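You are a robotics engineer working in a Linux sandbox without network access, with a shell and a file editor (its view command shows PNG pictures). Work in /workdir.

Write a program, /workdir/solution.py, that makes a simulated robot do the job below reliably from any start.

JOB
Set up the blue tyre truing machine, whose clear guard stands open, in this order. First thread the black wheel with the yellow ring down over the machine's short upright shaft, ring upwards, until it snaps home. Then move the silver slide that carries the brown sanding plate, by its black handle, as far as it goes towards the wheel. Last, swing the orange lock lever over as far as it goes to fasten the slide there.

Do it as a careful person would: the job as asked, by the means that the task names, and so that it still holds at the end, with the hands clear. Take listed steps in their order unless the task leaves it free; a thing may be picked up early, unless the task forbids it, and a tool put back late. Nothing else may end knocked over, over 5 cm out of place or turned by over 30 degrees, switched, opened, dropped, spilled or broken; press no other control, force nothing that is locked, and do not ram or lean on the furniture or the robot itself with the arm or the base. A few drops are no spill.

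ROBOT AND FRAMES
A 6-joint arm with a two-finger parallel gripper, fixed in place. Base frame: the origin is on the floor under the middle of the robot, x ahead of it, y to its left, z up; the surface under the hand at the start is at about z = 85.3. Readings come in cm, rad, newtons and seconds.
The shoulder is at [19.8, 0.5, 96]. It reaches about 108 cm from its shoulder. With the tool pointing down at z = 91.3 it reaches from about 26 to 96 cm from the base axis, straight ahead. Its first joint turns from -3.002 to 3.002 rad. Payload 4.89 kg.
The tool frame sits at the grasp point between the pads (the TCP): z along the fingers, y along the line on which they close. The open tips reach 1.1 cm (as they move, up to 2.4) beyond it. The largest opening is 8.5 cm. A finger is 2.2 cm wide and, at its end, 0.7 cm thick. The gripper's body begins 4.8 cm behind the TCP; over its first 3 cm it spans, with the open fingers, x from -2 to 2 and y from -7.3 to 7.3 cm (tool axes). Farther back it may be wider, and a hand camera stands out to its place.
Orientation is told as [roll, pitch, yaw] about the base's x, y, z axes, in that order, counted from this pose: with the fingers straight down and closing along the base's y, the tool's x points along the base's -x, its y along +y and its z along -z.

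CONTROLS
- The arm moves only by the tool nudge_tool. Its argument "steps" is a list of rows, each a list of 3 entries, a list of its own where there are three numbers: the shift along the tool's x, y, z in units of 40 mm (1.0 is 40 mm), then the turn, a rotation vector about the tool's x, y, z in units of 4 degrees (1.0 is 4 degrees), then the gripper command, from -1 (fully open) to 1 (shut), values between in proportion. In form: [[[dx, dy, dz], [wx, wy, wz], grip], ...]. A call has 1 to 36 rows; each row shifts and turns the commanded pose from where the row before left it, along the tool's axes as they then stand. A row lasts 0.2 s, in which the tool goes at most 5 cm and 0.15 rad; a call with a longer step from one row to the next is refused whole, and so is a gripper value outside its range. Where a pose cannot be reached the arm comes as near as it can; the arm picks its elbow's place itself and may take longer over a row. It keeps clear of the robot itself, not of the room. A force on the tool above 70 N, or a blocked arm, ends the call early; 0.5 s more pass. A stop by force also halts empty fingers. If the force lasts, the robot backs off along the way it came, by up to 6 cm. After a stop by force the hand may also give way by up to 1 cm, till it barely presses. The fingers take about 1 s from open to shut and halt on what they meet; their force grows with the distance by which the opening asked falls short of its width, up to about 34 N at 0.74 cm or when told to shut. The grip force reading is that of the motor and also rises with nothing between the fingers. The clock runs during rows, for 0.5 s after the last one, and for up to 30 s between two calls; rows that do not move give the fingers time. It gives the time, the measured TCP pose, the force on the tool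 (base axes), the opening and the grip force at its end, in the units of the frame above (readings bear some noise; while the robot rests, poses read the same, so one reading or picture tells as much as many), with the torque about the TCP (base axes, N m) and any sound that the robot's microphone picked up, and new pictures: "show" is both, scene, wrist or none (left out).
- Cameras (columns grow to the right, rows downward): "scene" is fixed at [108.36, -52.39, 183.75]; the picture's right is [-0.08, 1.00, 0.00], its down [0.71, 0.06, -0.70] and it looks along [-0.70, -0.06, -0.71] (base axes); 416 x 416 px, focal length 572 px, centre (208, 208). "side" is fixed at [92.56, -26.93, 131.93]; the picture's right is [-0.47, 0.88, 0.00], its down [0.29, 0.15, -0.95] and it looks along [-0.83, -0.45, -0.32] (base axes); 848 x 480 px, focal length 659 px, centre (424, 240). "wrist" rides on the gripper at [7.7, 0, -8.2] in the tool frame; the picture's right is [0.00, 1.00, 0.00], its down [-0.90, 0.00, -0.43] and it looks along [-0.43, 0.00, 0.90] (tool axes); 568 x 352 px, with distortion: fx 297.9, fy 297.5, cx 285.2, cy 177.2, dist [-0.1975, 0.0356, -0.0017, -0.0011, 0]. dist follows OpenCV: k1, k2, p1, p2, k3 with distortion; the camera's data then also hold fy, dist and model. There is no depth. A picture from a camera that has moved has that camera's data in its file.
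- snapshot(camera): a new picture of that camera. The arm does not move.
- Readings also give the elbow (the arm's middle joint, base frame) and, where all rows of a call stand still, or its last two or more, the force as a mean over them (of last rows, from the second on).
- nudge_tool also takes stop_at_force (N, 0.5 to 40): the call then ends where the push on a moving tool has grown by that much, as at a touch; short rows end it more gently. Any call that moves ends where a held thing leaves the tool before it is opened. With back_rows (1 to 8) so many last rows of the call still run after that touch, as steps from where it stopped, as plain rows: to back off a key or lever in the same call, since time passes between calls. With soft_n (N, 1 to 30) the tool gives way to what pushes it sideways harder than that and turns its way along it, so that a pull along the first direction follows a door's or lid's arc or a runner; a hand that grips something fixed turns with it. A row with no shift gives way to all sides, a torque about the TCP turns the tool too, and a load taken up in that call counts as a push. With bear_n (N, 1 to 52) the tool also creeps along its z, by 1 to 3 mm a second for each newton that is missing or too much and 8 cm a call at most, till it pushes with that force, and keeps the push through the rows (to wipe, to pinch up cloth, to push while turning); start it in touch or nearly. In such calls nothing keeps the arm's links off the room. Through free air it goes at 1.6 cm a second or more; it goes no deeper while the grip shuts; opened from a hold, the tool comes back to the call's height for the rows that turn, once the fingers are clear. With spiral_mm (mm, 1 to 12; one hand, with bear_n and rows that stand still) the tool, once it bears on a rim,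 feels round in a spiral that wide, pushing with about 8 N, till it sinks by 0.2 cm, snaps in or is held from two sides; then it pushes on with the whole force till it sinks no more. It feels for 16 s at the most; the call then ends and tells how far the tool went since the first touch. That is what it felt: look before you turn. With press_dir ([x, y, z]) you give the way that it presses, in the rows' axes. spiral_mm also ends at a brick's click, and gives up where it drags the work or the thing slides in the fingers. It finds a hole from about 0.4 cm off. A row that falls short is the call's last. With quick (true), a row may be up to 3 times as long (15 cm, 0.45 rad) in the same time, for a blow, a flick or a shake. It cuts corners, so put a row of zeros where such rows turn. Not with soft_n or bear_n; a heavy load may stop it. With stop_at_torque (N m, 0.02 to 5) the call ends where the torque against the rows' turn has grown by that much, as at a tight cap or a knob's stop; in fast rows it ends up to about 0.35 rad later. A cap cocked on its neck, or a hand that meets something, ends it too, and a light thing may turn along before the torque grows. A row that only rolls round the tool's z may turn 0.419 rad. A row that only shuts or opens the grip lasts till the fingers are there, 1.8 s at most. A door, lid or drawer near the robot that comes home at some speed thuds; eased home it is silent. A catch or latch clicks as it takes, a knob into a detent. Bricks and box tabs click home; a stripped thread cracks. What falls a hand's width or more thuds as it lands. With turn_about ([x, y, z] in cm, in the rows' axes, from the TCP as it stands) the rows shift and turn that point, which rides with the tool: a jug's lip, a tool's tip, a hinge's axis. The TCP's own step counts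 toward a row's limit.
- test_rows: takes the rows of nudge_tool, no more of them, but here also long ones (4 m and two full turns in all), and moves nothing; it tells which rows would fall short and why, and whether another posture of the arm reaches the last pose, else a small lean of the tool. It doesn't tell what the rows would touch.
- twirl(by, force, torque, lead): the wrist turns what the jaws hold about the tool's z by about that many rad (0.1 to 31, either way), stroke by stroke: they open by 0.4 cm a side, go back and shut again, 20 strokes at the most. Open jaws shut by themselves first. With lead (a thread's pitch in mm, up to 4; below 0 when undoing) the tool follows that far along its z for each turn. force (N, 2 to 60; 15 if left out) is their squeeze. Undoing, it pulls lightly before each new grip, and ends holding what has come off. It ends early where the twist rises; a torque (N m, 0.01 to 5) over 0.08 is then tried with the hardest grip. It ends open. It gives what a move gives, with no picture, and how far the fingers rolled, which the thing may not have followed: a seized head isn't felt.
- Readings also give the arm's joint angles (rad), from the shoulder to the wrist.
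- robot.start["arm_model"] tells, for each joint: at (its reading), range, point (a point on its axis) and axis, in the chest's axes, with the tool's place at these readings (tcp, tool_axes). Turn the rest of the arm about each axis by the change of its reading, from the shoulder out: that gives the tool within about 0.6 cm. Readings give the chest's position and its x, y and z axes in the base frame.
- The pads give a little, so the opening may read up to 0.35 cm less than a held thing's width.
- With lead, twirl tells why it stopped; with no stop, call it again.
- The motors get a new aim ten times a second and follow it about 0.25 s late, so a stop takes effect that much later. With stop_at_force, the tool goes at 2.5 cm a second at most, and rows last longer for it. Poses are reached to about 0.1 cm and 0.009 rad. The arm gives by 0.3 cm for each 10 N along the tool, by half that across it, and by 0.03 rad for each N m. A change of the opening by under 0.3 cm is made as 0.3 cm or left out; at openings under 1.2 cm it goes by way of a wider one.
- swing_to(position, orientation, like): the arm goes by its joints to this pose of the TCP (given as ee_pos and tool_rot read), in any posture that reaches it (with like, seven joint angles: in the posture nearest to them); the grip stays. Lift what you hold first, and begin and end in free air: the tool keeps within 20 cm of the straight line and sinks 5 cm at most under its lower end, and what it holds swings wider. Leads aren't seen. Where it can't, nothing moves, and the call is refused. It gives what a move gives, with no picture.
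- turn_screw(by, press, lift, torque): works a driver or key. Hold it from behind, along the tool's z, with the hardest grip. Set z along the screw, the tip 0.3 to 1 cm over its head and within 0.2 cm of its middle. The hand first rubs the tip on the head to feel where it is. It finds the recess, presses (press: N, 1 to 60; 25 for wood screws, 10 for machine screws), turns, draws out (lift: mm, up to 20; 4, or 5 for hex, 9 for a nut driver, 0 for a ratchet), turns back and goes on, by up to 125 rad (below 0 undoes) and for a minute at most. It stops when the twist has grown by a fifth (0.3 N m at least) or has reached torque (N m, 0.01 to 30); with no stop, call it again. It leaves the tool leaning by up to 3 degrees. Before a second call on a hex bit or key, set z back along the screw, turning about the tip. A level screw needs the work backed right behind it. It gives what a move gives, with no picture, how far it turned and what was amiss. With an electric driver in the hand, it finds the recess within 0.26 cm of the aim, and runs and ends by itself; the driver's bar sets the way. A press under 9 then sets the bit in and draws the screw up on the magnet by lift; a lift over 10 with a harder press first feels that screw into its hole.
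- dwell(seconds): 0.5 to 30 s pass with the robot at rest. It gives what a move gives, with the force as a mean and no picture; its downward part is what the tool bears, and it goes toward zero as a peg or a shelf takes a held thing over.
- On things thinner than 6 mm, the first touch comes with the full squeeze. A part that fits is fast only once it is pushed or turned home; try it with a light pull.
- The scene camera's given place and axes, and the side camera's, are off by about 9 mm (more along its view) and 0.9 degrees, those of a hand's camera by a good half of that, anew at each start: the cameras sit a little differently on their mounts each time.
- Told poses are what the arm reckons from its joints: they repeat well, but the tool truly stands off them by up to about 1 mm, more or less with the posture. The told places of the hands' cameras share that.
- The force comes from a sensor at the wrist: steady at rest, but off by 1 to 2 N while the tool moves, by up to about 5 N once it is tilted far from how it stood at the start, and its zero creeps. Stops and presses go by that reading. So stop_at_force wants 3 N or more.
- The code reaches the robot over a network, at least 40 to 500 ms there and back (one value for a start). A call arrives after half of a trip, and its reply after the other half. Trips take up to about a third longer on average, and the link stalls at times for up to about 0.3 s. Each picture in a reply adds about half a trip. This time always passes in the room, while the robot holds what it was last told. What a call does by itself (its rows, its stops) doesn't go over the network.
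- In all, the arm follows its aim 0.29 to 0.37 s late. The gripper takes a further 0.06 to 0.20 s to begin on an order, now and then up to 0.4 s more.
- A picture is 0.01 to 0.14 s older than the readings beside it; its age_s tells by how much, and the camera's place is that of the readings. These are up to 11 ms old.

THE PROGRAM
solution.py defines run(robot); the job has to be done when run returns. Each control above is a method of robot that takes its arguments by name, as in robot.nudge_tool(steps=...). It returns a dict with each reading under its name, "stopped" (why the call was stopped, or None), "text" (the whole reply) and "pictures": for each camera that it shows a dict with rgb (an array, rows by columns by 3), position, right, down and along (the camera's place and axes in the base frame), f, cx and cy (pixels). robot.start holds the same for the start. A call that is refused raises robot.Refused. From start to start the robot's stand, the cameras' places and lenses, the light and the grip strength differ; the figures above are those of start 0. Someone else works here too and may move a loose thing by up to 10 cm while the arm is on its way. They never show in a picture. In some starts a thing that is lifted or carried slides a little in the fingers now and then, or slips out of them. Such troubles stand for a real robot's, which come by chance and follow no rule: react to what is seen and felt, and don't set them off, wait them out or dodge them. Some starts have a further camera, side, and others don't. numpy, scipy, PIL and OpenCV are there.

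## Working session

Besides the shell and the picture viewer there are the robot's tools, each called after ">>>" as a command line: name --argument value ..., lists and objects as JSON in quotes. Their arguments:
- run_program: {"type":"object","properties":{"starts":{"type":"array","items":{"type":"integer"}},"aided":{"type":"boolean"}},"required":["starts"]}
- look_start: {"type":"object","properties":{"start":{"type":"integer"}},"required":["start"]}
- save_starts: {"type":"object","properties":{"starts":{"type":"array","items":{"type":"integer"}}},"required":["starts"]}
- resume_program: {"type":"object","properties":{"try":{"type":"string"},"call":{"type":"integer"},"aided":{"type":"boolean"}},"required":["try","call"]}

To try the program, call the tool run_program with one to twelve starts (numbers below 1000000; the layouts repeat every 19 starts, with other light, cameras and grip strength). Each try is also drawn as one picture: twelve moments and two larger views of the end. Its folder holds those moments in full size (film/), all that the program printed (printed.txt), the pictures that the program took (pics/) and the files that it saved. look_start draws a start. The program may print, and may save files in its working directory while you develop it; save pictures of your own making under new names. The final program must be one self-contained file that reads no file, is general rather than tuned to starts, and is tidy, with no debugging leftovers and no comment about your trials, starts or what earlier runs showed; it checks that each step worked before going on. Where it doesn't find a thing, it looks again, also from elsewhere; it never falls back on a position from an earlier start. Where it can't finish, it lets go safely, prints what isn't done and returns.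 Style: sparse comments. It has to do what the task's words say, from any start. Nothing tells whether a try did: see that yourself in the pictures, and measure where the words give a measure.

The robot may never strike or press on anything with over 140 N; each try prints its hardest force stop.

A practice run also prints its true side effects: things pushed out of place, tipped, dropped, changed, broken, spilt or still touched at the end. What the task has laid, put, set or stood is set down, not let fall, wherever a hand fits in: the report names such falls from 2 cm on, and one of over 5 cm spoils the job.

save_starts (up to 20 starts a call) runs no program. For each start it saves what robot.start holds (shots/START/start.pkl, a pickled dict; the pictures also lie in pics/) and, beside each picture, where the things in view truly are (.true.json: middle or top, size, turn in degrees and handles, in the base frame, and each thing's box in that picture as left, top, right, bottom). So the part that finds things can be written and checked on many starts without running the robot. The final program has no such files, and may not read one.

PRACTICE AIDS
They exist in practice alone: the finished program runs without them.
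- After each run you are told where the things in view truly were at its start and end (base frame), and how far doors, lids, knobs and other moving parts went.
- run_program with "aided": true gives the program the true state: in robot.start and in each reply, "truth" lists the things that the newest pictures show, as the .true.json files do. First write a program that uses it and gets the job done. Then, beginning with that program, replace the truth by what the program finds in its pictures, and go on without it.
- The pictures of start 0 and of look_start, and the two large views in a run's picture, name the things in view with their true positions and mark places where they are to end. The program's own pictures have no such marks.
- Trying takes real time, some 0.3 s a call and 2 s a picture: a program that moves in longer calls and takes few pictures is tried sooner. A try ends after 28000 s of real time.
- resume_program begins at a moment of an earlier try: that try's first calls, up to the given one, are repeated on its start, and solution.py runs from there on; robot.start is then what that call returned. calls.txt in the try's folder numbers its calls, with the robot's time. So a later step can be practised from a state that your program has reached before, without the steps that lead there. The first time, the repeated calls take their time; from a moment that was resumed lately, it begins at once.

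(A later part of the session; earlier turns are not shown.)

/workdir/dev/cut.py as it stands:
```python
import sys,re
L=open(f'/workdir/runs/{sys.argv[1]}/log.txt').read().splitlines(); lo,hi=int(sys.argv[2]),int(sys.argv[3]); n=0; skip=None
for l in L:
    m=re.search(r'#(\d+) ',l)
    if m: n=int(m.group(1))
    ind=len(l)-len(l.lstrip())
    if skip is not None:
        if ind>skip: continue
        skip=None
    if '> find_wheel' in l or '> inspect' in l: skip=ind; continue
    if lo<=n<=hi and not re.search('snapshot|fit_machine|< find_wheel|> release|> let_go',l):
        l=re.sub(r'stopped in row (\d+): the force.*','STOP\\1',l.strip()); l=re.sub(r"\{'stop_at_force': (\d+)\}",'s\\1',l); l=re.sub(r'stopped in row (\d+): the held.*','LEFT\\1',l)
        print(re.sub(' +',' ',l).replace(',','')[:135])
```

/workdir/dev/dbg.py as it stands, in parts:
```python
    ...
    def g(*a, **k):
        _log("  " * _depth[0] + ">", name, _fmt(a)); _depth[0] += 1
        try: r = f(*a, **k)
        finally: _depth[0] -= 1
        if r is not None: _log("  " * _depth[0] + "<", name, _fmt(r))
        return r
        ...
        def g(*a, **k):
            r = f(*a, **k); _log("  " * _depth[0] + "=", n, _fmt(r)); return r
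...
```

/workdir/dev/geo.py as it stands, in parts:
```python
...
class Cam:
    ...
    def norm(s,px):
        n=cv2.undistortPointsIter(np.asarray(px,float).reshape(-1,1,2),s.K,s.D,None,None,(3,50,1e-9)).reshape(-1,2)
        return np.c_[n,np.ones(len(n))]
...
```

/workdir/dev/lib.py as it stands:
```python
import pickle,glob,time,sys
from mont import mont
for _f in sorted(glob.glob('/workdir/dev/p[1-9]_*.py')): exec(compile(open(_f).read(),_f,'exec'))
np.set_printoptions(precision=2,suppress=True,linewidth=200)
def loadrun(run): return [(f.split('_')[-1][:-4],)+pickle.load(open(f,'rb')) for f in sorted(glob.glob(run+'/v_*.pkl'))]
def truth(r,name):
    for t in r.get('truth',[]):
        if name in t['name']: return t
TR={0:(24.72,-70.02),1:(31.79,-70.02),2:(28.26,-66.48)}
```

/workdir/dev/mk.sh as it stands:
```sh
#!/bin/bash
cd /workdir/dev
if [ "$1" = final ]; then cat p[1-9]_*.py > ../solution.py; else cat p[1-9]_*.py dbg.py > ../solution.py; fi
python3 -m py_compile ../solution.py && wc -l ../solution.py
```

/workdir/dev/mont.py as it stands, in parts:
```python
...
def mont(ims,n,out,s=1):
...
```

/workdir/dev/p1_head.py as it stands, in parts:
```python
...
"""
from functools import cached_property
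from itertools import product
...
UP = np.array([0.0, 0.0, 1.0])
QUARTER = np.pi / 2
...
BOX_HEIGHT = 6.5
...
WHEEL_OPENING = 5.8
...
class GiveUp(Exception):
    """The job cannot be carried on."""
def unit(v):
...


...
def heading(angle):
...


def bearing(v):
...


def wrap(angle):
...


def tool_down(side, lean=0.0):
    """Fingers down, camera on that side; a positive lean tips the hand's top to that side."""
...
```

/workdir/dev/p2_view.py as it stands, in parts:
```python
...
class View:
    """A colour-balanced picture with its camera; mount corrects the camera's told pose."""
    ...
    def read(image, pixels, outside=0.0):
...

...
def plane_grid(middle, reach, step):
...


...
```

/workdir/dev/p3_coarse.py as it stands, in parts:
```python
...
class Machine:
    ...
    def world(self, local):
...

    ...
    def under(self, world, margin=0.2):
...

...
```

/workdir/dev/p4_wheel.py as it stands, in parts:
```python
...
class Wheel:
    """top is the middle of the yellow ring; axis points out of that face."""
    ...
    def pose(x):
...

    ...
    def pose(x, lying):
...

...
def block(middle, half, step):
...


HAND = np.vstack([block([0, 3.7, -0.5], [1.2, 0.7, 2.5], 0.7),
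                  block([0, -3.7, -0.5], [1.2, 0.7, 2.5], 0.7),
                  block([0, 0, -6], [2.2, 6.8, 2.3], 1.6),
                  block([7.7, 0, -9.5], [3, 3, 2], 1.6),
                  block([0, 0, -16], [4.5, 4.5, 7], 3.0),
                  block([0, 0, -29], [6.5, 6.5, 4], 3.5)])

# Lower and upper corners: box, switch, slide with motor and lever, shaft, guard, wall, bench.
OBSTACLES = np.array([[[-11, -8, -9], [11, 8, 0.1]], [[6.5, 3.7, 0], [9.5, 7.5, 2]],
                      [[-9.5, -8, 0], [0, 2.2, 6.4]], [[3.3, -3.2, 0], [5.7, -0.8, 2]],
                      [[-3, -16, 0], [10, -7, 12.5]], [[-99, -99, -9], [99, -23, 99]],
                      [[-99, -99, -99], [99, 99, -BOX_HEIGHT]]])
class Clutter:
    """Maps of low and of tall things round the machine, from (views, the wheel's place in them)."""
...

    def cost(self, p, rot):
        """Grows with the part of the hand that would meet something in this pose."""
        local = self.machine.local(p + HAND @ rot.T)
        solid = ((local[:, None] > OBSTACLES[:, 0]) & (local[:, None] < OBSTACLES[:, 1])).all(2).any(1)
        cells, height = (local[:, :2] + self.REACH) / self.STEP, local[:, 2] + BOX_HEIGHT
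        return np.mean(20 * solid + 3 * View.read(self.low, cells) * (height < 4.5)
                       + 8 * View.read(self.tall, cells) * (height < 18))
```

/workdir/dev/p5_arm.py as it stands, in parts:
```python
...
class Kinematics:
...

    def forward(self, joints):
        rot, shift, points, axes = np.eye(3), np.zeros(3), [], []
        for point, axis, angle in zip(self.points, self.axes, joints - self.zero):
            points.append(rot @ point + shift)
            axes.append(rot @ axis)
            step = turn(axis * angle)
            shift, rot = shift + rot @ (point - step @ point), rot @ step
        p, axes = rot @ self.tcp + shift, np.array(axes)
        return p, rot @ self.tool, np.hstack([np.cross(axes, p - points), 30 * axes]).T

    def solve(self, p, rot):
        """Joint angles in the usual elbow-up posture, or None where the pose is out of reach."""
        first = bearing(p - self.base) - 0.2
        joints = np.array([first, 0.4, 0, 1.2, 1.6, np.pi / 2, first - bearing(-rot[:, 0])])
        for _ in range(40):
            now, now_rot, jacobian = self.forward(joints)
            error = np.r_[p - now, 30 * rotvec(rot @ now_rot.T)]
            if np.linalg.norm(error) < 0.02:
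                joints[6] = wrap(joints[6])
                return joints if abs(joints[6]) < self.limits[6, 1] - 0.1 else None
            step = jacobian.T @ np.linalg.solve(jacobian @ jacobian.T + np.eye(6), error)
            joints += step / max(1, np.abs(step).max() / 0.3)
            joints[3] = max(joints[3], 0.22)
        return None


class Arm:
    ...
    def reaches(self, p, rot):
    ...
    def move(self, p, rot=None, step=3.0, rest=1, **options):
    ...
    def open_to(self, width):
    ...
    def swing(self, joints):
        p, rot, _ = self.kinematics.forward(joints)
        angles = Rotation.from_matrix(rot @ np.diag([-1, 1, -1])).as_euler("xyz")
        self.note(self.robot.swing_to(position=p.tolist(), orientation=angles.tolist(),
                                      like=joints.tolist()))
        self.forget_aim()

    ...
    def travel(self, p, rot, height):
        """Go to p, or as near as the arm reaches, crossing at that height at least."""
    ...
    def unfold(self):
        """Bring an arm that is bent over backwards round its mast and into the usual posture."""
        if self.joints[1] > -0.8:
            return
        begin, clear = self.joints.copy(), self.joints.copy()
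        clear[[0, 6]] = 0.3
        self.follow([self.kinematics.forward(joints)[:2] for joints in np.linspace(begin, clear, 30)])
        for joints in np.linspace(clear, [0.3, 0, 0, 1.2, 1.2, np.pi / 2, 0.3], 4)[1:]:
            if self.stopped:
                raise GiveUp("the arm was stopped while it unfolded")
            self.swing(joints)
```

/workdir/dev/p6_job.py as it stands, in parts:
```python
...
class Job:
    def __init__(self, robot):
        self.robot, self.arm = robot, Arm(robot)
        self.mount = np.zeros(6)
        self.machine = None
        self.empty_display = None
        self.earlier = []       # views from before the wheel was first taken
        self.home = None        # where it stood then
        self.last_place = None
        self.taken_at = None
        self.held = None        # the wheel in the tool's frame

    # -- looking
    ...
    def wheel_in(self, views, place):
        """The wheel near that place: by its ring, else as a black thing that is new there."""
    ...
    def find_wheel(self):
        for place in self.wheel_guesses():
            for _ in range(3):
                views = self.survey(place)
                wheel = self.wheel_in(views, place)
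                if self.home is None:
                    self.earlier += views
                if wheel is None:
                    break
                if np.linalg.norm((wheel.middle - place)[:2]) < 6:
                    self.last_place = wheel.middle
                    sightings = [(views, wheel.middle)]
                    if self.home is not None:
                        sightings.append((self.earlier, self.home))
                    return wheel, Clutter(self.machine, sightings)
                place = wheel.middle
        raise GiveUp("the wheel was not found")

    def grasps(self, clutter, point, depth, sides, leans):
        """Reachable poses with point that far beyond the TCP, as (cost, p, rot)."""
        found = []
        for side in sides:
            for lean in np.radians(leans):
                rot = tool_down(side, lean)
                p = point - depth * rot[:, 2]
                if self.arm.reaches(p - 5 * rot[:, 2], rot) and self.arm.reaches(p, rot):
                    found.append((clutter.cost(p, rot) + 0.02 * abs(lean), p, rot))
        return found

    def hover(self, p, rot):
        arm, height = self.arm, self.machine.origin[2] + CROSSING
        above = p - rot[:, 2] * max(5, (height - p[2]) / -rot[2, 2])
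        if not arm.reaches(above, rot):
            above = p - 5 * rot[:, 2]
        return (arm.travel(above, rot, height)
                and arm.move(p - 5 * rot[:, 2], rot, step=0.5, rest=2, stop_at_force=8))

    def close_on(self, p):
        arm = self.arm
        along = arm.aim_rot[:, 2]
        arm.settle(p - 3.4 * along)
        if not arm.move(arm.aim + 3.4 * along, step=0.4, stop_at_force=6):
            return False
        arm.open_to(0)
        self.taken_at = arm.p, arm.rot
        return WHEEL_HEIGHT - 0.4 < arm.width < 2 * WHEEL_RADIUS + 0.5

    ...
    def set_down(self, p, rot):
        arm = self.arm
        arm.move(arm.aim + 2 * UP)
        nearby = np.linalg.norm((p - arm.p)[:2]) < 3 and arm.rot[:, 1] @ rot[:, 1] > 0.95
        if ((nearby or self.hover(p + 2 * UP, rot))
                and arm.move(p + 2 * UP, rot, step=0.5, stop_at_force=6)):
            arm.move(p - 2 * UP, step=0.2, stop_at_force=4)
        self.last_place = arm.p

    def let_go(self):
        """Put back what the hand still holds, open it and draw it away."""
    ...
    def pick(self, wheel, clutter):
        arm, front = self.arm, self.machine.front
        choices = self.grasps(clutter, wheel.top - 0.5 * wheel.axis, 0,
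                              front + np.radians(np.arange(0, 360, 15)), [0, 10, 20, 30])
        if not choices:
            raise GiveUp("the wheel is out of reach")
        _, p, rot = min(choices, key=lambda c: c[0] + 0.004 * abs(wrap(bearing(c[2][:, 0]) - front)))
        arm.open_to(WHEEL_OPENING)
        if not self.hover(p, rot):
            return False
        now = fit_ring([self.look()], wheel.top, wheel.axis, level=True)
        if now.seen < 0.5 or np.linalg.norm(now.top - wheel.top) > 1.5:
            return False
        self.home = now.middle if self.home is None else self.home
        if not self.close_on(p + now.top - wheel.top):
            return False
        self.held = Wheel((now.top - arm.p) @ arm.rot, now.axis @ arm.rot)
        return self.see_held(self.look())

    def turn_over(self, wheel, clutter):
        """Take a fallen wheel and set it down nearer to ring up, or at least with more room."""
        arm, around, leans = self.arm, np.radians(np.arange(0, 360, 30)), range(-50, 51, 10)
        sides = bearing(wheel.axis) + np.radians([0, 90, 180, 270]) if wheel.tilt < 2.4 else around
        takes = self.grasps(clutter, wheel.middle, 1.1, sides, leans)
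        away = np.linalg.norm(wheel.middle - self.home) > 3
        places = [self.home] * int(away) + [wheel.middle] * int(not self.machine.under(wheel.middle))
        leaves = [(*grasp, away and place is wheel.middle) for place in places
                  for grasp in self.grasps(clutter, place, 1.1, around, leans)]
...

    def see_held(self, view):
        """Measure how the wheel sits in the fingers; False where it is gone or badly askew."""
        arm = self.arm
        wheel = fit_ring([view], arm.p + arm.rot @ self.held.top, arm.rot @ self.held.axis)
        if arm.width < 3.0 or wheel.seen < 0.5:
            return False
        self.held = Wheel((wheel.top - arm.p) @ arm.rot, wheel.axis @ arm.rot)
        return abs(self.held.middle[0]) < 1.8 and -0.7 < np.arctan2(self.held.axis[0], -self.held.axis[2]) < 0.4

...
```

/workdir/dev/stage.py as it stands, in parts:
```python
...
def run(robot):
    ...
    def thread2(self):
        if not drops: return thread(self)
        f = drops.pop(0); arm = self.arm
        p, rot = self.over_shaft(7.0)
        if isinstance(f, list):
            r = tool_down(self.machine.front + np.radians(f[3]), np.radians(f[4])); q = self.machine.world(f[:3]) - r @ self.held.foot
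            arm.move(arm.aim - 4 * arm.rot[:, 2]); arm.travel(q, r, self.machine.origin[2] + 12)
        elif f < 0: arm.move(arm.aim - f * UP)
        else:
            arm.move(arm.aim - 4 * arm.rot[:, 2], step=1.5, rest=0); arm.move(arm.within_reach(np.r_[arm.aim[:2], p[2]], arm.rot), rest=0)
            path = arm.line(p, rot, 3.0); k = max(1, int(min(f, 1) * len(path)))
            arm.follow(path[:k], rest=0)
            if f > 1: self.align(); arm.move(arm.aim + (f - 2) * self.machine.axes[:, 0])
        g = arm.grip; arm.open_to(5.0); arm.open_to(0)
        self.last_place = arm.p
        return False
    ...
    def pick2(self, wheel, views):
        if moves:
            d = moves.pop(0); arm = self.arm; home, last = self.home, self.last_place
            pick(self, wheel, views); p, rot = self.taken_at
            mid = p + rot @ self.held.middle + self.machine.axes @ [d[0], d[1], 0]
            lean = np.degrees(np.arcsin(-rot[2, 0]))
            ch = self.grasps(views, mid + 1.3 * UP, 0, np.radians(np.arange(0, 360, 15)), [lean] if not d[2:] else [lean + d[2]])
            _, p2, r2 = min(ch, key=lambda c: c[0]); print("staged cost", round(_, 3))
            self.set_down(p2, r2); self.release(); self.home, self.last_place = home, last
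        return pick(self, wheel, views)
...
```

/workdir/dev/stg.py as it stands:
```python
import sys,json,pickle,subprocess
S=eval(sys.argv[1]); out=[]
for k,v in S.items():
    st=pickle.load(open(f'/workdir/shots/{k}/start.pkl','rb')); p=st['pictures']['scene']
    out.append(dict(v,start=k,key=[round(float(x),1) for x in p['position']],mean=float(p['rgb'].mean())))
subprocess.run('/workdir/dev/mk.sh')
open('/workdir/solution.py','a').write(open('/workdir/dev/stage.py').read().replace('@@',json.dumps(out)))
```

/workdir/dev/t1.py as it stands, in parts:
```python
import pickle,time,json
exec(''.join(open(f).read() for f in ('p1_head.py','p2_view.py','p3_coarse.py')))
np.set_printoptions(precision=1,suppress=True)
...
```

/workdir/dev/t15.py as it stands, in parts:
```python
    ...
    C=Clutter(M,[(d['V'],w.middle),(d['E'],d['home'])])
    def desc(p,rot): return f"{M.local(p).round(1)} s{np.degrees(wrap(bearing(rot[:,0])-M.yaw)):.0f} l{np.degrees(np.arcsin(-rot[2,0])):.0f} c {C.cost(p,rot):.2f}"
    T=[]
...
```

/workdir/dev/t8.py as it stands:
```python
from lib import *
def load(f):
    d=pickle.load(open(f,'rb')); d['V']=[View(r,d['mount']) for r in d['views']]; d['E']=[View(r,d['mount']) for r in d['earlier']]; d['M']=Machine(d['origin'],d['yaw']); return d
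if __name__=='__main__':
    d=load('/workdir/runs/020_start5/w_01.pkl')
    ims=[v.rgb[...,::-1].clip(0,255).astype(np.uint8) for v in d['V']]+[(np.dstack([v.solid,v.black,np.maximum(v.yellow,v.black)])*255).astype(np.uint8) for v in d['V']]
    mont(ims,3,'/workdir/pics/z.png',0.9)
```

```bash
cd /workdir/dev; python3 cut.py 023_start13 45 50; python3 - <<'E'
def sub(f,a,b):
    s=open(f).read(); assert s.count(a)==1,(f,a,s.count(a)); open(f,'w').write(s.replace(a,b))
sub('p5_arm.py','''    def forward(self, joints):
        rot, shift''','''    def chain(self, joints):
        """The tool's place and axes, and a point and the direction of each joint's axis."""
        rot, shift''')
sub('p5_arm.py','''        p, axes = rot @ self.tcp + shift, np.array(axes)
        return p, rot @ self.tool, np.hstack([np.cross(axes, p - points), 30 * axes]).T
''','''        return rot @ self.tcp + shift, rot @ self.tool, np.array(points), np.array(axes)

    def wrist(self, joints):
        """Points along the end of the forearm and the wrist, where no force is felt."""
        elbow, first, second = self.chain(joints)[2][3:6]
        return np.vstack([np.linspace((elbow + first) / 2, first, 4), np.linspace(first, second, 3)])
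''')
sub('p5_arm.py','''            now, now_rot, jacobian = self.forward(joints)
''','''            now, now_rot, points, axes = self.chain(joints)
''')
sub('p5_arm.py','''            step = jacobian.T @''','''            jacobian = np.hstack([np.cross(axes, now - points), 30 * axes]).T
            step = jacobian.T @''')
sub('p5_arm.py','p, rot, _ = self.kinematics.forward(joints)','p, rot = self.kinematics.chain(joints)[:2]')
sub('p5_arm.py','self.kinematics.forward(joints)[:2] for','self.kinematics.chain(joints)[:2] for')
s=open('p4_wheel.py').read()
a=s.index('    def cost(self, p, rot)')
s=s[:a]+'''    def meets(self, points):
        """For each point: whether it is in an obstacle, and how surely in a low or a tall thing."""
        local = self.machine.local(points)
        solid = ((local[:, None] > OBSTACLES[:, 0]) & (local[:, None] < OBSTACLES[:, 1])).all(2)
        cells, height = (local[:, :2] + self.REACH) / self.STEP, local[:, 2] + BOX_HEIGHT
        return (solid.any(1), View.read(self.low, cells) * (height < 4.5),
                View.read(self.tall, cells) * (height < 18))

    def cost(self, p, rot, wrist):
        """Grows with the part of the hand and wrist that would meet something in this pose."""
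        solid, low, tall = self.meets(p + HAND @ rot.T)
        wrist_solid, _, wrist_tall = self.meets((wrist[:, None] + UNDERSIDE).reshape(-1, 3))
        return np.mean(20 * solid + 3 * low + 8 * tall) + wrist_solid.max() + 0.5 * wrist_tall.max()


'''
s=s.replace('''                  block([0, 0, -29], [6.5, 6.5, 4], 3.5)])
''','''                  block([0, 0, -29], [6.5, 6.5, 4], 3.5)])
UNDERSIDE = block([0, 0, -5.5], [4, 4, 0], 2.0)
''')
open('p4_wheel.py','w').write(s)
sub('p6_job.py','''        found = []
        for side in sides:
            for lean in np.radians(leans):
                rot = tool_down(side, lean)
                p = point - depth * rot[:, 2]
                if self.arm.reaches(p - 5 * rot[:, 2], rot) and self.arm.reaches(p, rot):
                    found.append((clutter.cost(p, rot) + 0.02 * abs(lean), p, rot))
        return found
''','''        kinematics, found = self.arm.kinematics, []
        for side, lean in product(sides, np.radians(leans)):
            rot = tool_down(side, lean)
            p = point - depth * rot[:, 2]
            joints = kinematics.solve(p, rot)
            if joints is None or not self.arm.reaches(p - 5 * rot[:, 2], rot):
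                continue
            failures = sum(np.linalg.norm(p - q) < 8 and np.trace(rot.T @ r) > 2.7
                           for q, r in self.barred)
            cost = clutter.cost(p, rot, kinematics.wrist(joints))
            found.append((cost + 0.02 * abs(lean) + 0.15 * failures, p, rot))
        return found

    def advance(self, p, rot=None):
        """Feel the way to p; a pose that the arm is kept from is remembered."""
        arm = self.arm
        if arm.move(p, rot, step=0.45, rest=2, stop_at_force=6) and np.linalg.norm(arm.p - p) < 0.8:
            return True
        self.barred.append((arm.p, arm.rot))
        return False
''')
sub('p6_job.py','''        return (arm.travel(above, rot, height)
                and arm.move(p - 5 * rot[:, 2], rot, step=0.5, rest=2, stop_at_force=8))
''','''        return arm.travel(above, rot, height) and self.advance(p - 5 * rot[:, 2], rot)
''')
sub('p6_job.py','if not arm.move(arm.aim + 3.4 * along, step=0.4, stop_at_force=6):','if not self.advance(arm.aim + 3.4 * along):')
sub('p6_job.py','''        if ((nearby or self.hover(p + 2 * UP, rot))
                and arm.move(p + 2 * UP, rot, step=0.5, stop_at_force=6)):
''','''        if (nearby or self.hover(p + 2 * UP, rot)) and self.advance(p + 2 * UP, rot):
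''')
sub('p6_job.py','''        self.taken_at = None
        self.held = None ''','''        self.taken_at = None
        self.barred = []
        self.held = None ''')
sub('p6_job.py','''                    sightings = [(views, wheel.middle)]
                    if self.home is not None:
                        sightings.append((self.earlier, self.home))
                    return wheel, Clutter(self.machine, sightings)
''','''                    before = wheel.middle if self.home is None else self.home
                    return wheel, Clutter(self.machine, [(views, wheel.middle), (self.earlier, before)])
''')
E
cat > t18.py <<'E'
from t8 import *
class R: pass
ims=[]
for run,k,st in (('023_start13',0,13),('023_start13',2,13),('023_start13',3,13),('023_start14',2,14),('023_start38',2,38),('023_start12',0,12),('023_start8',0,8)):
    d=load(f'/workdir/runs/{run}/w_{k:02d}.pkl'); M=d['M']
    r=R(); r.start=pickle.load(open(f'/workdir/shots/{st}/start.pkl','rb'))
    J=Job(r); J.machine,J.home,J.earlier=M,d['home'],d['E']; t=time.time(); K=J.arm.kinematics
    w=J.wheel_in(d['V'],d['place'])
    C=Clutter(M,[(d['V'],w.middle),(d['E']+(d['V'] if d['home'] is None else []),d['home'] if d['home'] is not None else w.middle)])
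    ims.append((np.dstack([C.low,C.low,np.maximum(C.low*0,C.tall)*1.5+0.2*M.under(M.world(plane_grid(np.zeros(3),50,.5)))]).clip(0,1)*255).astype(np.uint8)[70:190,60:190][::-1])
    ch=J.grasps(C,w.top-0.5*w.axis,0,M.front+np.radians(np.arange(0,360,15)),[0,10,20,30])
    ch.sort(key=lambda c:c[0]+0.004*abs(wrap(bearing(c[2][:,0])-M.front)))
    print(run,k,M.local(w.middle).round(1),len(ch))
    for c,p,rot in ch[:3]+ch[-1:]:
        wr=K.wrist(K.solve(p,rot)); print(f"   c {c:.3f} side {np.degrees(bearing(rot[:,0])):.0f} lean {np.degrees(np.arcsin(-rot[2,0])):.0f} w2 {M.local(wr[-1]).round(1)} tall {C.meets((wr[:, None] + UNDERSIDE).reshape(-1, 3))[2].max():.2f}")
mont(ims,4,'/workdir/pics/z.png',2.6)
E
python3 t18.py
```

```text
= fit_ring W(top [ 57.91 -72.19 88.9 ] ax [-0.03 0.02 1. ] seen 0.00)
< pick False
#46 97.8 3 [57.85 -72.25 93.47] F [-0.29 0.33 0.43] w 5.75 [([63.8 -80.3 87.4] 8)]
#47 99.3 6 [57.76 -72.18 97.02] F [-0.6 0.6 0.5] w 5.75 ['out of reach approached as far as the arm can: row 4 (row 4: joint 3 at its e
023_start13 0 [20.1 17.  -4.6] 59
   c 0.003 side 0 lean -0 w2 [10.6 20.  20.9] tall 0.00
   c 0.001 side -30 lean -0 w2 [10.6 20.  20.9] tall 0.00
   c 0.003 side -15 lean -0 w2 [10.6 20.  20.9] tall 0.00
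   c 0.588 side 105 lean 30 w2 [ 1.2 25.4 12.7] tall 0.85
023_start13 2 [30.  15.3 -4.4] 8
   c 0.136 side 150 lean 30 w2 [ 9.7 15.5 13.7] tall 0.19
   c 0.259 side 120 lean 20 w2 [12.8 20.3 16.3] tall 0.43
   c 0.444 side 105 lean 30 w2 [10.9 23.7 13. ] tall 0.80
   c 0.518 side 165 lean 30 w2 [10.6 12.9 14.6] tall 0.97
023_start13 3 [28.5 16.5 -4.4] 14
   c 0.140 side 150 lean 20 w2 [11.3 17.6 16.8] tall 0.23
   c 0.251 side 105 lean 20 w2 [12.1 23.2 16.3] tall 0.48
   c 0.264 side 165 lean 30 w2 [ 9.1 14.1 14.6] tall 0.48
   c 0.511 side -180 lean 30 w2 [10.8 11.9 15.8] tall 0.96
023_start14 2 [15.8  8.8 -4.7] 76
   c 0.008 side 105 lean -0 w2 [ 6.7 13.  20.8] tall 0.00
   c 0.007 side 120 lean -0 w2 [ 6.7 13.  20.8] tall 0.00
   c 0.008 side -45 lean -0 w2 [ 6.7 13.1 20.8] tall 0.00
   c 1.787 side -165 lean 30 w2 [ 1.5  3.9 18. ] tall 0.00
023_start38 2 [23.  25.  -4.6] 66
   c 0.000 side 90 lean -0 w2 [13.4 27.8 20.9] tall 0.00
   c 0.001 side 105 lean -0 w2 [13.4 27.8 20.9] tall 0.00
   c 0.004 side 90 lean 10 w2 [10.4 30.5 19. ] tall 0.00
   c 0.574 side 135 lean 30 w2 [ 2.6 27.8 12.8] tall 0.89
023_start12 0 [20.1 17.  -4.6] 69
   c 0.001 side -30 lean -0 w2 [10.8 20.7 20.9] tall 0.00
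   c 0.003 side -15 lean -0 w2 [10.8 20.7 20.9] tall 0.00
   c 0.001 side -45 lean -0 w2 [10.8 20.7 20.9] tall 0.00
   c 0.608 side 90 lean 30 w2 [ 3.1 28.3 13. ] tall 0.92
023_start8 0 [20.  17.  -4.6] 74
   c 0.002 side -30 lean -0 w2 [10.5 20.3 20.9] tall 0.00
   c 0.005 side 0 lean -0 w2 [10.5 20.3 20.9] tall 0.00
   c 0.004 side -15 lean -0 w2 [10.5 20.3 20.9] tall 0.00
   c 0.568 side 105 lean 30 w2 [ 1.2 25.6 12.7] tall 0.87
```

View /workdir/pics/z.png

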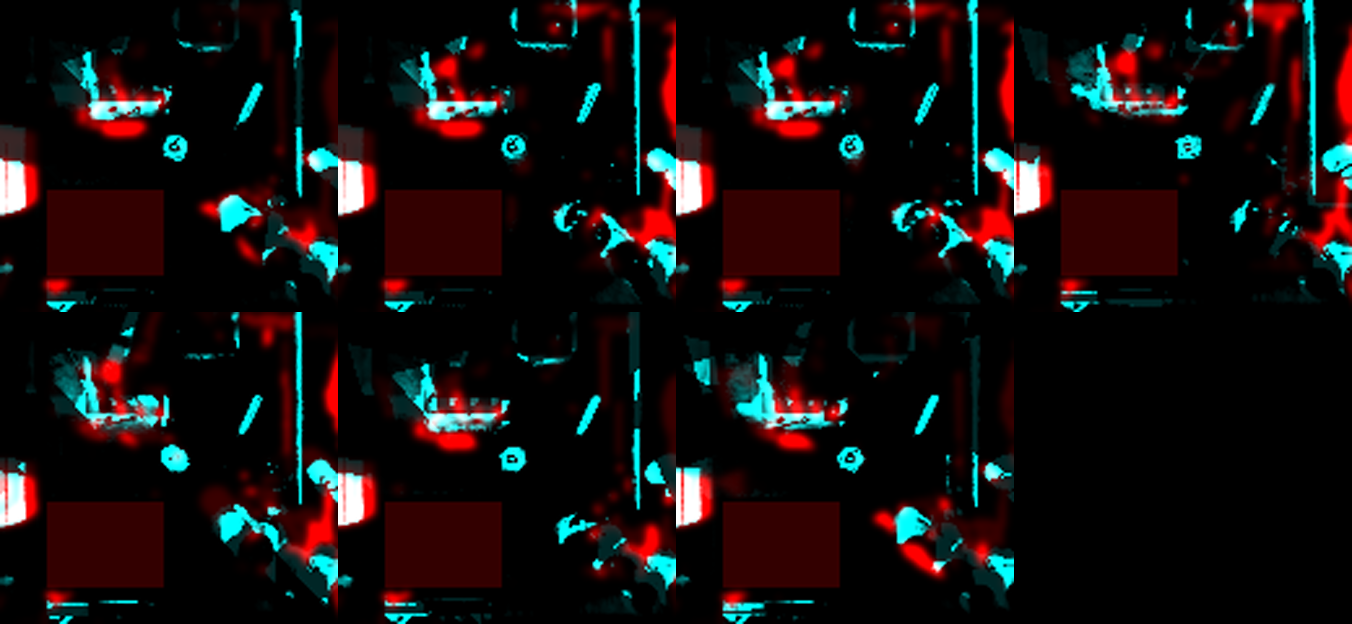

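```bash
cd /workdir/dev; sed -i 's/c {C.cost(p,rot):.2f}/c {C.cost(p,rot,J.arm.kinematics.wrist(J.arm.kinematics.solve(p,rot))):.2f}/' t15.py; python3 t15.py
```

```text
021_start10 1 err 0.3 90 [1. 0. 0.] | [ 2.6  9.9 -3.3] s-89 l-10 c 0.05 -> [20.2 16.9 -3.5] s45 l-0 c 0.08 [-0.7  0.7 -0. ] 4.6
021_start10 2 err 0.3 90 [1.  0.1 0. ] | [ 2.7  9.6 -3.2] s-87 l-0 c 0.01 -> [20.2 16.9 -3.5] s45 l-0 c 0.07 [-0.7  0.7  0. ] 2.9
021_start9 1 err 0.2 90 [-0.1 -1.   0. ] | [13.2 10.1 -3.2] s-94 l-0 c 0.00 -> [19.8 17.  -3.6] s-165 l10 c 0.02 [-1.  -0.3 -0.2] 3.5
021_start9 3 err 0.2 90 [0.7 0.7 0. ] | [20.  16.9 -3.2] s-135 l-0 c 0.01 -> [20.  16.9 -3.2] s15 l-0 c 0.00 [-1.  -0.3  0. ] 4.8
021_start8 1 err 0.1 180 [ 0.  0. -1.] | [8.9 2.9 2.5] s-105 l-50 c 0.01 -> [20.1 17.5 -3.7] s75 l30 c 0.10 [-0.3 -1.  -0.2] 4.7
021_start8 3 err 0.2 90 [1.  0.2 0. ] | [20.  17.2 -3.2] s12 l-0 c 0.00 -> [20.  17.2 -3.2] s165 l-0 c 0.01 [-1.   0.3  0. ] 4.5
021_start5 1 err 0.3 90 [1.  0.1 0. ] | [12.6  6.4 -3.2] s-177 l-0 c 0.02 -> [20.3 16.9 -3.5] s-45 l10 c 0.10 [-0.7  0.7  0.2] 5.3
022_start8 1 err 0.2 90 [0.8 0.6 0. ] | [6.8 1.3 3. ] s-141 l-40 c 0.01 -> [20.1 16.8 -3.6] s-45 l10 c 0.07 [-0.5  0.5  0.8] 4.2
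022_start8 2 err 0.1 90 [0.8 0.6 0. ] | [6.9 1.3 3. ] s-140 l-40 c 0.01 -> [19.9 16.8 -3.6] s-135 l10 c 0.06 [0.5 0.5 0.8] 4.5
022_start9 1 err 0.1 54 [ 0.  -0.8  0.6] | [13.5 11.6 -2.7] s-87 l10 c 0.00 -> [13.6 12.3 -2.8] s-105 l-30 c 0.01 [-0.1 -0.3  1. ] 4.5
022_start9 2 err 0.2 90 [-0.8  0.6  0. ] | [16.6  9.1 -3.2] s142 l-0 c 0.02 -> [20.  17.  -3.6] s-165 l-0 c 0.03 [-1.  -0.3  0. ] 3.4
022_start9 3 err 0.2 90 [-1.   0.2  0. ] | [16.7  9.  -3.2] s-14 l-0 c 0.03 -> [20.  17.  -3.6] s15 l-0 c 0.03 [-1.  -0.3  0. ] 4.0
022_start9 6 err 0.2 180 [ 0.  0. -1.] | [12.6 11.2 -3.6] s-105 l-0 c 0.00 -> [20.  17.  -3.6] s-135 l-0 c 0.02 [ 0.  0. -1.] 4.6
022_start9 7 err 0.2 90 [-0.2 -1.   0. ] | [12.9 12.1 -3.3] s76 l-20 c 0.01 -> [13.2 13.  -3.4] s75 l30 c 0.02 [-0.2 -0.6  0.8] 4.1
022_start9 8 err 0.2 90 [-0.3 -1.   0. ] | [12.9 12.1 -3.3] s73 l-20 c 0.01 -> [13.2 13.  -3.4] s75 l30 c 0.03 [-0.2 -0.6  0.8] 4.2
022_start10 1 err 0.3 180 [ 0.  0. -1.] | [ 2.6 13.8 -3.6] s-75 l10 c 0.03 -> [20.  16.8 -3.6] s-135 l10 c 0.05 [ 0.  0. -1.] 5.8
022_start10 2 err 0.3 180 [ 0.  0. -1.] | [ 2.3 13.6 -3.6] s-75 l10 c 0.01 -> [19.9 16.9 -3.6] s-165 l10 c 0.04 [-0. -0. -1.] 5.4
022_start10 4 err 0.2 0 [-0.  0.  1.] | upright
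```

```bash
cd /workdir/dev; cat > t19.py <<'E'
from t8 import *
from multiprocessing import Pool
class R: pass
def go(a):
    run,k,st,ang=a
    d=load(f'/workdir/runs/{run}/w_{k:02d}.pkl'); M=d['M']
    r=R(); r.start=pickle.load(open(f'/workdir/shots/{st}/start.pkl','rb'))
    J=Job(r); J.machine,J.home,J.earlier=M,d['home'],d['E']
    w=J.wheel_in(d['V'],d['place']); C=Clutter(M,[(d['V'],w.middle),(d['E'],d['home'])])
    def desc(p,rot): return f"s{np.degrees(wrap(bearing(rot[:,0])-M.yaw)):.0f} l{np.degrees(np.arcsin(-rot[2,0])):.0f} c{C.cost(p,rot,J.arm.kinematics.wrist(J.arm.kinematics.solve(p,rot))):.2f}"
    T=[]
    J.arm.open_to=lambda w:None; J.hover=lambda *a:T.append(a) or True; J.close_on=lambda p:True; J.set_down=lambda *a:T.append(a); J.let_go=lambda:None
    ax=-UP if ang is None else heading(M.yaw+np.radians(ang)); out=f"{st} {ang}: "
    for _ in range(5):
        mid=J.home+UP*(0.35 if abs(ax[2])<.5 else 0); w=Wheel(mid+ax*1.8,ax)
        try: J.turn_over(w,C)
        except GiveUp as e: return out+" GIVEUP"
        ax=T[-1][1]@T[-2][1].T@ax; out+=f"[{desc(*T[-2])} > {desc(*T[-1])} z{ax[2]:.1f}] "
        if ax[2]>0.707: return out
        ax=unit(ax*[1,1,0]) if ax[2]>-0.707 else -UP
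    return out+" LONG"
jobs=[(run,k,st,ang) for run,k,st in (('022_start9',9,9),('023_start10',2,10),('023_start8',2,8)) for ang in (None,0,60,120,180,240,300)]
with Pool(4) as p:
    for o in p.map(go,jobs): print(o)
E
nproc; time python3 t19.py
```

```text
2
9 None: [s75 l30 c0.03 > s-105 l-50 c0.36 z-0.2] [s165 l-0 c0.01 > s45 l-0 c0.00 z0.0] [s135 l-0 c0.01 > s-105 l-50 c0.36 z0.8] 
9 0: [s0 l-0 c0.00 > s165 l-0 c0.01 z0.0] [s165 l10 c0.01 > s-105 l-50 c0.36 z0.9] 
9 60: [s60 l20 c0.00 > s-105 l-30 c0.03 z0.8] 
9 120: [s120 l-0 c0.04 > s-105 l-50 c0.36 z0.8] 
9 180: [s-180 l10 c0.01 > s-105 l-50 c0.36 z0.9] 
9 240: [s60 l-0 c0.01 > s15 l-0 c0.00 z0.0] [s-165 l10 c0.01 > s-105 l-50 c0.36 z0.9] 
9 300: [s30 l-0 c0.00 > s-135 l-0 c0.01 z0.0] [s135 l-0 c0.01 > s-105 l-50 c0.36 z0.8] 
10 None: [s45 l-40 c0.15 > s-105 l30 c0.11 z-0.3] [s165 l-0 c0.02 > s-135 l-0 c0.01 z0.0] [s135 l10 c0.07 > s45 l-40 c0.13 z0.8] 
10 0: [s0 l-0 c0.00 > s165 l-0 c0.02 z0.0] [s165 l10 c0.02 > s45 l-40 c0.13 z0.8] 
10 60: [s-120 l-0 c0.02 > s15 l-0 c0.00 z0.0] [s-165 l10 c0.01 > s45 l-40 c0.13 z0.8] 
10 120: [s-60 l-20 c0.06 > s-105 l30 c0.10 z0.8] 
10 180: [s-180 l10 c0.01 > s45 l-40 c0.13 z0.8] 
10 240: [s60 l-0 c0.02 > s15 l-0 c0.00 z0.0] [s-165 l10 c0.01 > s45 l-40 c0.13 z0.8] 
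10 300: [s30 l-0 c0.00 > s-135 l-0 c0.01 z0.0] [s135 l10 c0.07 > s45 l-40 c0.13 z0.8] 
8 None: [s45 l-40 c0.17 > s75 l30 c0.03 z-0.3] [s165 l-0 c0.01 > s45 l-0 c0.00 z0.0] [s135 l10 c0.07 > s45 l-40 c0.16 z0.8] 
8 0: [s0 l-0 c0.00 > s165 l-0 c0.01 z0.0] [s165 l10 c0.01 > s45 l-40 c0.16 z0.8] 
8 60: [s60 l20 c0.00 > s-105 l-30 c0.03 z0.8] 
8 120: [s-60 l-20 c0.08 > s75 l30 c0.03 z0.8] 
8 180: [s180 l10 c0.01 > s45 l-40 c0.16 z0.8] 
8 240: [s60 l-0 c0.01 > s15 l-0 c0.00 z0.0] [s-165 l10 c0.01 > s45 l-40 c0.16 z0.8] 
8 300: [s30 l-0 c0.00 > s-135 l-0 c0.01 z0.0] [s135 l10 c0.07 > s45 l-40 c0.16 z0.8] 
real	1m4.237s
user	2m4.148s
sys	0m1.213s
```

```bash
cd /workdir/dev; python3 - <<'E'
s=open('p6_job.py').read()
a=s.index('    def turn_over'); b=s.index('    def see_held')
s=s[:a]+'''    def plan_turn(self, wheel, clutter):
        """Where to take a fallen wheel and where to leave it, nearer to ring up or with more room."""
        around, leans = np.radians(np.arange(0, 360, 30)), range(-50, 51, 10)
        leaves = self.grasps(clutter, self.home, 1.1, around, leans)
        righting = []
        for angle in around:
            square = [g for g in leaves if abs(np.sin(2 * (bearing(g.rot[:, 1]) - angle))) < 0.1]
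            cost, quarters, _ = regrasps(square, leaves, heading(angle))
            righting.append(cost[quarters == 0].min(initial=0.6))
        away, at_home = np.linalg.norm(wheel.middle - self.home) > 3, len(leaves)
        if away and not self.machine.under(wheel.middle):
            leaves += self.grasps(clutter, wheel.middle, 1.1, around, leans)
        at_home = np.arange(len(leaves)) < at_home

        sides = bearing(wheel.axis) + QUARTER * np.arange(4) if wheel.tilt < 2.4 else around
        takes = self.grasps(clutter, wheel.middle, 1.1, sides, leans)
        cost, quarters, headings = regrasps(takes, leaves, wheel.axis)
        now, then = (np.interp(angle, around, righting, period=2 * np.pi)
                     for angle in (bearing(wheel.axis), headings))
        fewer = max(round(wheel.tilt / QUARTER), 1) - quarters
        better = at_home & (away | (quarters == 1) & (then < now - 0.05))
        left = np.select([quarters == 0, (quarters == 1) & at_home], [0, then], min(righting) + 0.15)
        useful = (cost < 0.7) & ((fewer > 0) | (fewer == 0) & better)
        if not useful.any():
            raise GiveUp("the fallen wheel cannot be taken")
        total = np.where(useful, cost + left + 0.12 * quarters, np.inf)
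        take, leave = np.unravel_index(np.argmin(total), total.shape)
        return takes[take], leaves[leave]

    def turn_over(self, wheel, clutter):
        take, leave = self.plan_turn(wheel, clutter)
        self.arm.open_to(WHEEL_OPENING + 0.4)
        if self.hover(take.p, take.rot) and self.close_on(take.p):
            self.set_down(leave.p, leave.rot)
            self.taken_at = None
        self.let_go()

'''+s[b:]
s=s.replace('"""Reachable poses with point that far beyond the TCP, as (cost, p, rot)."""','"""Reachable poses with point that far beyond the TCP."""')
s=s.replace('found.append((cost + 0.02 * abs(lean) + 0.15 * failures, p, rot))','found.append(Grasp(cost + 0.02 * abs(lean) + 0.15 * failures, p, rot))')
s=s.replace('key=lambda c: c[0] + 0.004 * abs(wrap(bearing(c[2][:, 0]) - front)))','key=lambda g: g.cost + 0.004 * abs(wrap(bearing(g.rot[:, 0]) - front)))')
open('p6_job.py','w').write(s)
s=open('p4_wheel.py').read()
s+='''Grasp = namedtuple("Grasp", "cost p rot")


def regrasps(takes, leaves, axis):
    """For each pair of grasps: the cost, and the wheel's quarter turns from upright and heading."""
    take, leave = (np.reshape([g.rot for g in grasps], (-1, 3, 3)) for grasps in (takes, leaves))
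    x, y, z = np.einsum("lij,tj->itl", leave, axis @ take)
    tilt = np.arccos(z.clip(-1, 1))
    quarters = np.round(tilt / QUARTER)
    askew = np.abs(tilt - quarters * QUARTER)
    cost = np.add.outer([g.cost for g in takes], [g.cost for g in leaves]) + 0.08 * askew
    settles = askew < np.where(quarters, 0.5, 0.72)
    return np.where(settles, cost, np.inf), quarters, np.arctan2(y, x)


'''
open('p4_wheel.py','w').write(s)
s=open('p1_head.py').read().replace('from functools import','from collections import namedtuple\nfrom functools import'); open('p1_head.py','w').write(s)
E
python3 t19.py; python3 t15.py
```

```text
9 None: [s75 l30 c0.03 > s-105 l-50 c0.36 z-0.2] [s75 l-20 c0.09 > s75 l30 c0.03 z0.8] 
9 0: [s0 l-0 c0.00 > s-135 l-0 c0.01 z0.0] [s45 l-20 c0.01 > s75 l30 c0.03 z0.8] 
9 60: [s60 l20 c0.00 > s-105 l-30 c0.03 z0.8] 
9 120: [s30 l-0 c0.00 > s135 l-0 c0.01 z0.0] [s45 l-20 c0.01 > s75 l30 c0.03 z0.8] 
9 180: [s0 l-0 c0.00 > s45 l-0 c0.00 z0.0] [s45 l-20 c0.01 > s75 l30 c0.03 z0.8] 
9 240: [s60 l-20 c0.04 > s75 l30 c0.03 z0.8] 
9 300: [s30 l-0 c0.00 > s165 l-0 c0.01 z0.0] [s75 l30 c0.03 > s45 l-20 c0.01 z0.8] 
10 None: [s-105 l30 c0.11 > s45 l-40 c0.15 z-0.3] [s45 l-0 c0.01 > s-135 l-0 c0.01 z0.0] [s-135 l20 c0.02 > s45 l-30 c0.10 z0.8] 
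10 0: [s0 l-0 c0.00 > s-135 l-0 c0.01 z0.0] [s-135 l20 c0.02 > s45 l-30 c0.10 z0.8] 
10 60: [s-30 l-0 c0.01 > s135 l-0 c0.01 z0.0] [s-135 l20 c0.02 > s45 l-30 c0.10 z0.8] 
10 120: [s-60 l-20 c0.06 > s-105 l30 c0.11 z0.8] 
10 180: [s-180 l10 c0.01 > s45 l-40 c0.15 z0.8] 
10 240: [s60 l-30 c0.07 > s-135 l20 c0.04 z0.8] 
10 300: [s30 l-0 c0.00 > s-45 l-10 c0.02 z-0.0] [s-135 l20 c0.02 > s45 l-30 c0.10 z0.8] 
8 None: [s45 l-40 c0.17 > s75 l30 c0.03 z-0.3] [s75 l-20 c0.10 > s75 l30 c0.03 z0.8] 
8 0: [s0 l-0 c0.00 > s-135 l-0 c0.01 z0.0] [s-135 l20 c0.01 > s-105 l-30 c0.03 z0.8] 
8 60: [s60 l20 c0.00 > s-105 l-30 c0.03 z0.8] 
8 120: [s-60 l-20 c0.08 > s75 l30 c0.03 z0.8] 
8 180: [s-0 l-0 c0.00 > s45 l-0 c0.00 z0.0] [s-135 l20 c0.01 > s-105 l-30 c0.03 z0.8] 
8 240: [s60 l-20 c0.04 > s75 l30 c0.03 z0.8] 
8 300: [s30 l-0 c0.00 > s-45 l-0 c0.01 z0.0] [s-135 l20 c0.01 > s-105 l-30 c0.03 z0.8] 
021_start10 1 err 0.3 90 [1. 0. 0.] | [ 2.6  9.9 -3.3] s-89 l-10 c 0.05 -> [20.  17.  -3.5] s165 l10 c 0.07 [-0.3 -1.  -0. ] 5.6
021_start10 2 err 0.3 90 [1.  0.1 0. ] | [ 2.7  9.6 -3.2] s-87 l-0 c 0.01 -> [20.  17.  -3.5] s165 l10 c 0.06 [-0.3 -1.   0. ] 5.6
021_start9 1 err 0.2 90 [-0.1 -1.   0. ] | [13.2  9.7 -3.3] s86 l-20 c 0.26 -> [13.4 10.6 -3.4] s75 l30 c 0.01 [-0.2 -0.6  0.8] 6.2
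021_start9 3 err 0.2 90 [0.7 0.7 0. ] | [20.  16.9 -3.2] s-135 l-0 c 0.01 -> [20.  17.1 -3.6] s45 l-0 c 0.01 [-0.7 -0.7  0. ] 4.6
021_start8 1 err 0.1 180 [ 0.  0. -1.] | [8.9 2.9 2.5] s-105 l-50 c 0.01 -> [20.1 17.5 -3.7] s75 l30 c 0.10 [-0.3 -1.  -0.2] 4.7
021_start8 3 err 0.2 90 [1.  0.2 0. ] | [20.  17.2 -3.2] s12 l-0 c 0.00 -> [20.  17.  -3.6] s-135 l-0 c 0.01 [-0.7 -0.7  0. ] 4.7
021_start5 1 err 0.3 90 [1.  0.1 0. ] | [12.8  6.4 -3.3] s3 l10 c 0.04 -> [19.6 16.5 -3.8] s45 l-40 c 0.35 [0.5 0.5 0.8] 5.9
022_start8 1 err 0.2 90 [0.8 0.6 0. ] | [6.8 1.3 3. ] s-141 l-40 c 0.01 -> [20.1 16.8 -3.6] s-45 l10 c 0.07 [-0.5  0.5  0.8] 5.0
022_start8 2 err 0.1 90 [0.8 0.6 0. ] | [6.9 1.3 3. ] s-140 l-40 c 0.01 -> [19.9 16.8 -3.6] s-135 l10 c 0.06 [0.5 0.5 0.8] 5.5
022_start9 1 err 0.1 54 [ 0.  -0.8  0.6] | [13.5 11.6 -2.7] s-87 l10 c 0.00 -> [13.6 12.3 -2.8] s-105 l-30 c 0.01 [-0.1 -0.3  1. ] 6.4
022_start9 2 err 0.2 90 [-0.8  0.6  0. ] | [16.6  9.1 -3.2] s142 l-0 c 0.02 -> [20.  17.  -3.6] s-135 l-0 c 0.05 [-0.7 -0.7  0. ] 5.7
022_start9 3 err 0.2 90 [-1.   0.2  0. ] | [16.7  9.  -3.2] s-14 l-0 c 0.03 -> [20.  17.  -3.6] s45 l-0 c 0.04 [-0.7 -0.7  0. ] 3.5
022_start9 6 err 0.2 180 [ 0.  0. -1.] | [12.6 11.2 -3.6] s-105 l-0 c 0.00 -> [20.  17.  -3.6] s-135 l-0 c 0.02 [ 0.  0. -1.] 3.6
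022_start9 7 err 0.2 90 [-0.2 -1.   0. ] | [12.9 12.1 -3.3] s76 l-20 c 0.01 -> [13.2 13.  -3.4] s75 l30 c 0.02 [-0.2 -0.6  0.8] 3.6
022_start9 8 err 0.2 90 [-0.3 -1.   0. ] | [12.9 12.1 -3.3] s73 l-20 c 0.01 -> [13.2 13.  -3.4] s75 l30 c 0.03 [-0.2 -0.6  0.8] 4.2
022_start10 1 err 0.3 180 [ 0.  0. -1.] | [ 2.6 13.8 -3.6] s-75 l10 c 0.03 -> [20.  16.8 -3.6] s-135 l10 c 0.05 [ 0.  0. -1.] 5.8
022_start10 2 err 0.3 180 [ 0.  0. -1.] | [ 2.3 13.6 -3.6] s-75 l10 c 0.01 -> [19.9 16.9 -3.6] s-165 l10 c 0.04 [-0. -0. -1.] 3.0
022_start10 4 err 0.2 0 [-0.  0.  1.] | upright
```

```bash
cd /workdir; sed -i 's/cost + left + 0.12 \* quarters/cost + left + 0.05 * quarters/' dev/p6_job.py; sed -i 's/self.over_shaft(7.0)/self.over_shaft(CARRYING)/; s/_, p2, r2 = min(ch, key=lambda c: c\[0\])/_, p2, r2 = min(ch, key=lambda c: c[0])/' dev/stage.py; python3 dev/stg.py "{18:dict(drops=[[11.6,6.5,5.5,0,0]]), 19:dict(drops=[[11.5,7.8,5.5,0,0]]), 20:dict(drops=[[8.8,4,5.5,0,0]]), 21:dict(drops=[[12.2,8.3,5.5,0,0]]), 23:dict(drops=[[6.2,0,5.5,0,0]]), 13:dict(moves=[[9,-1,25]]), 24:dict(drops=[[15,15.5,5.5,0,0]])}"
```

```text
1234 ../solution.py
```

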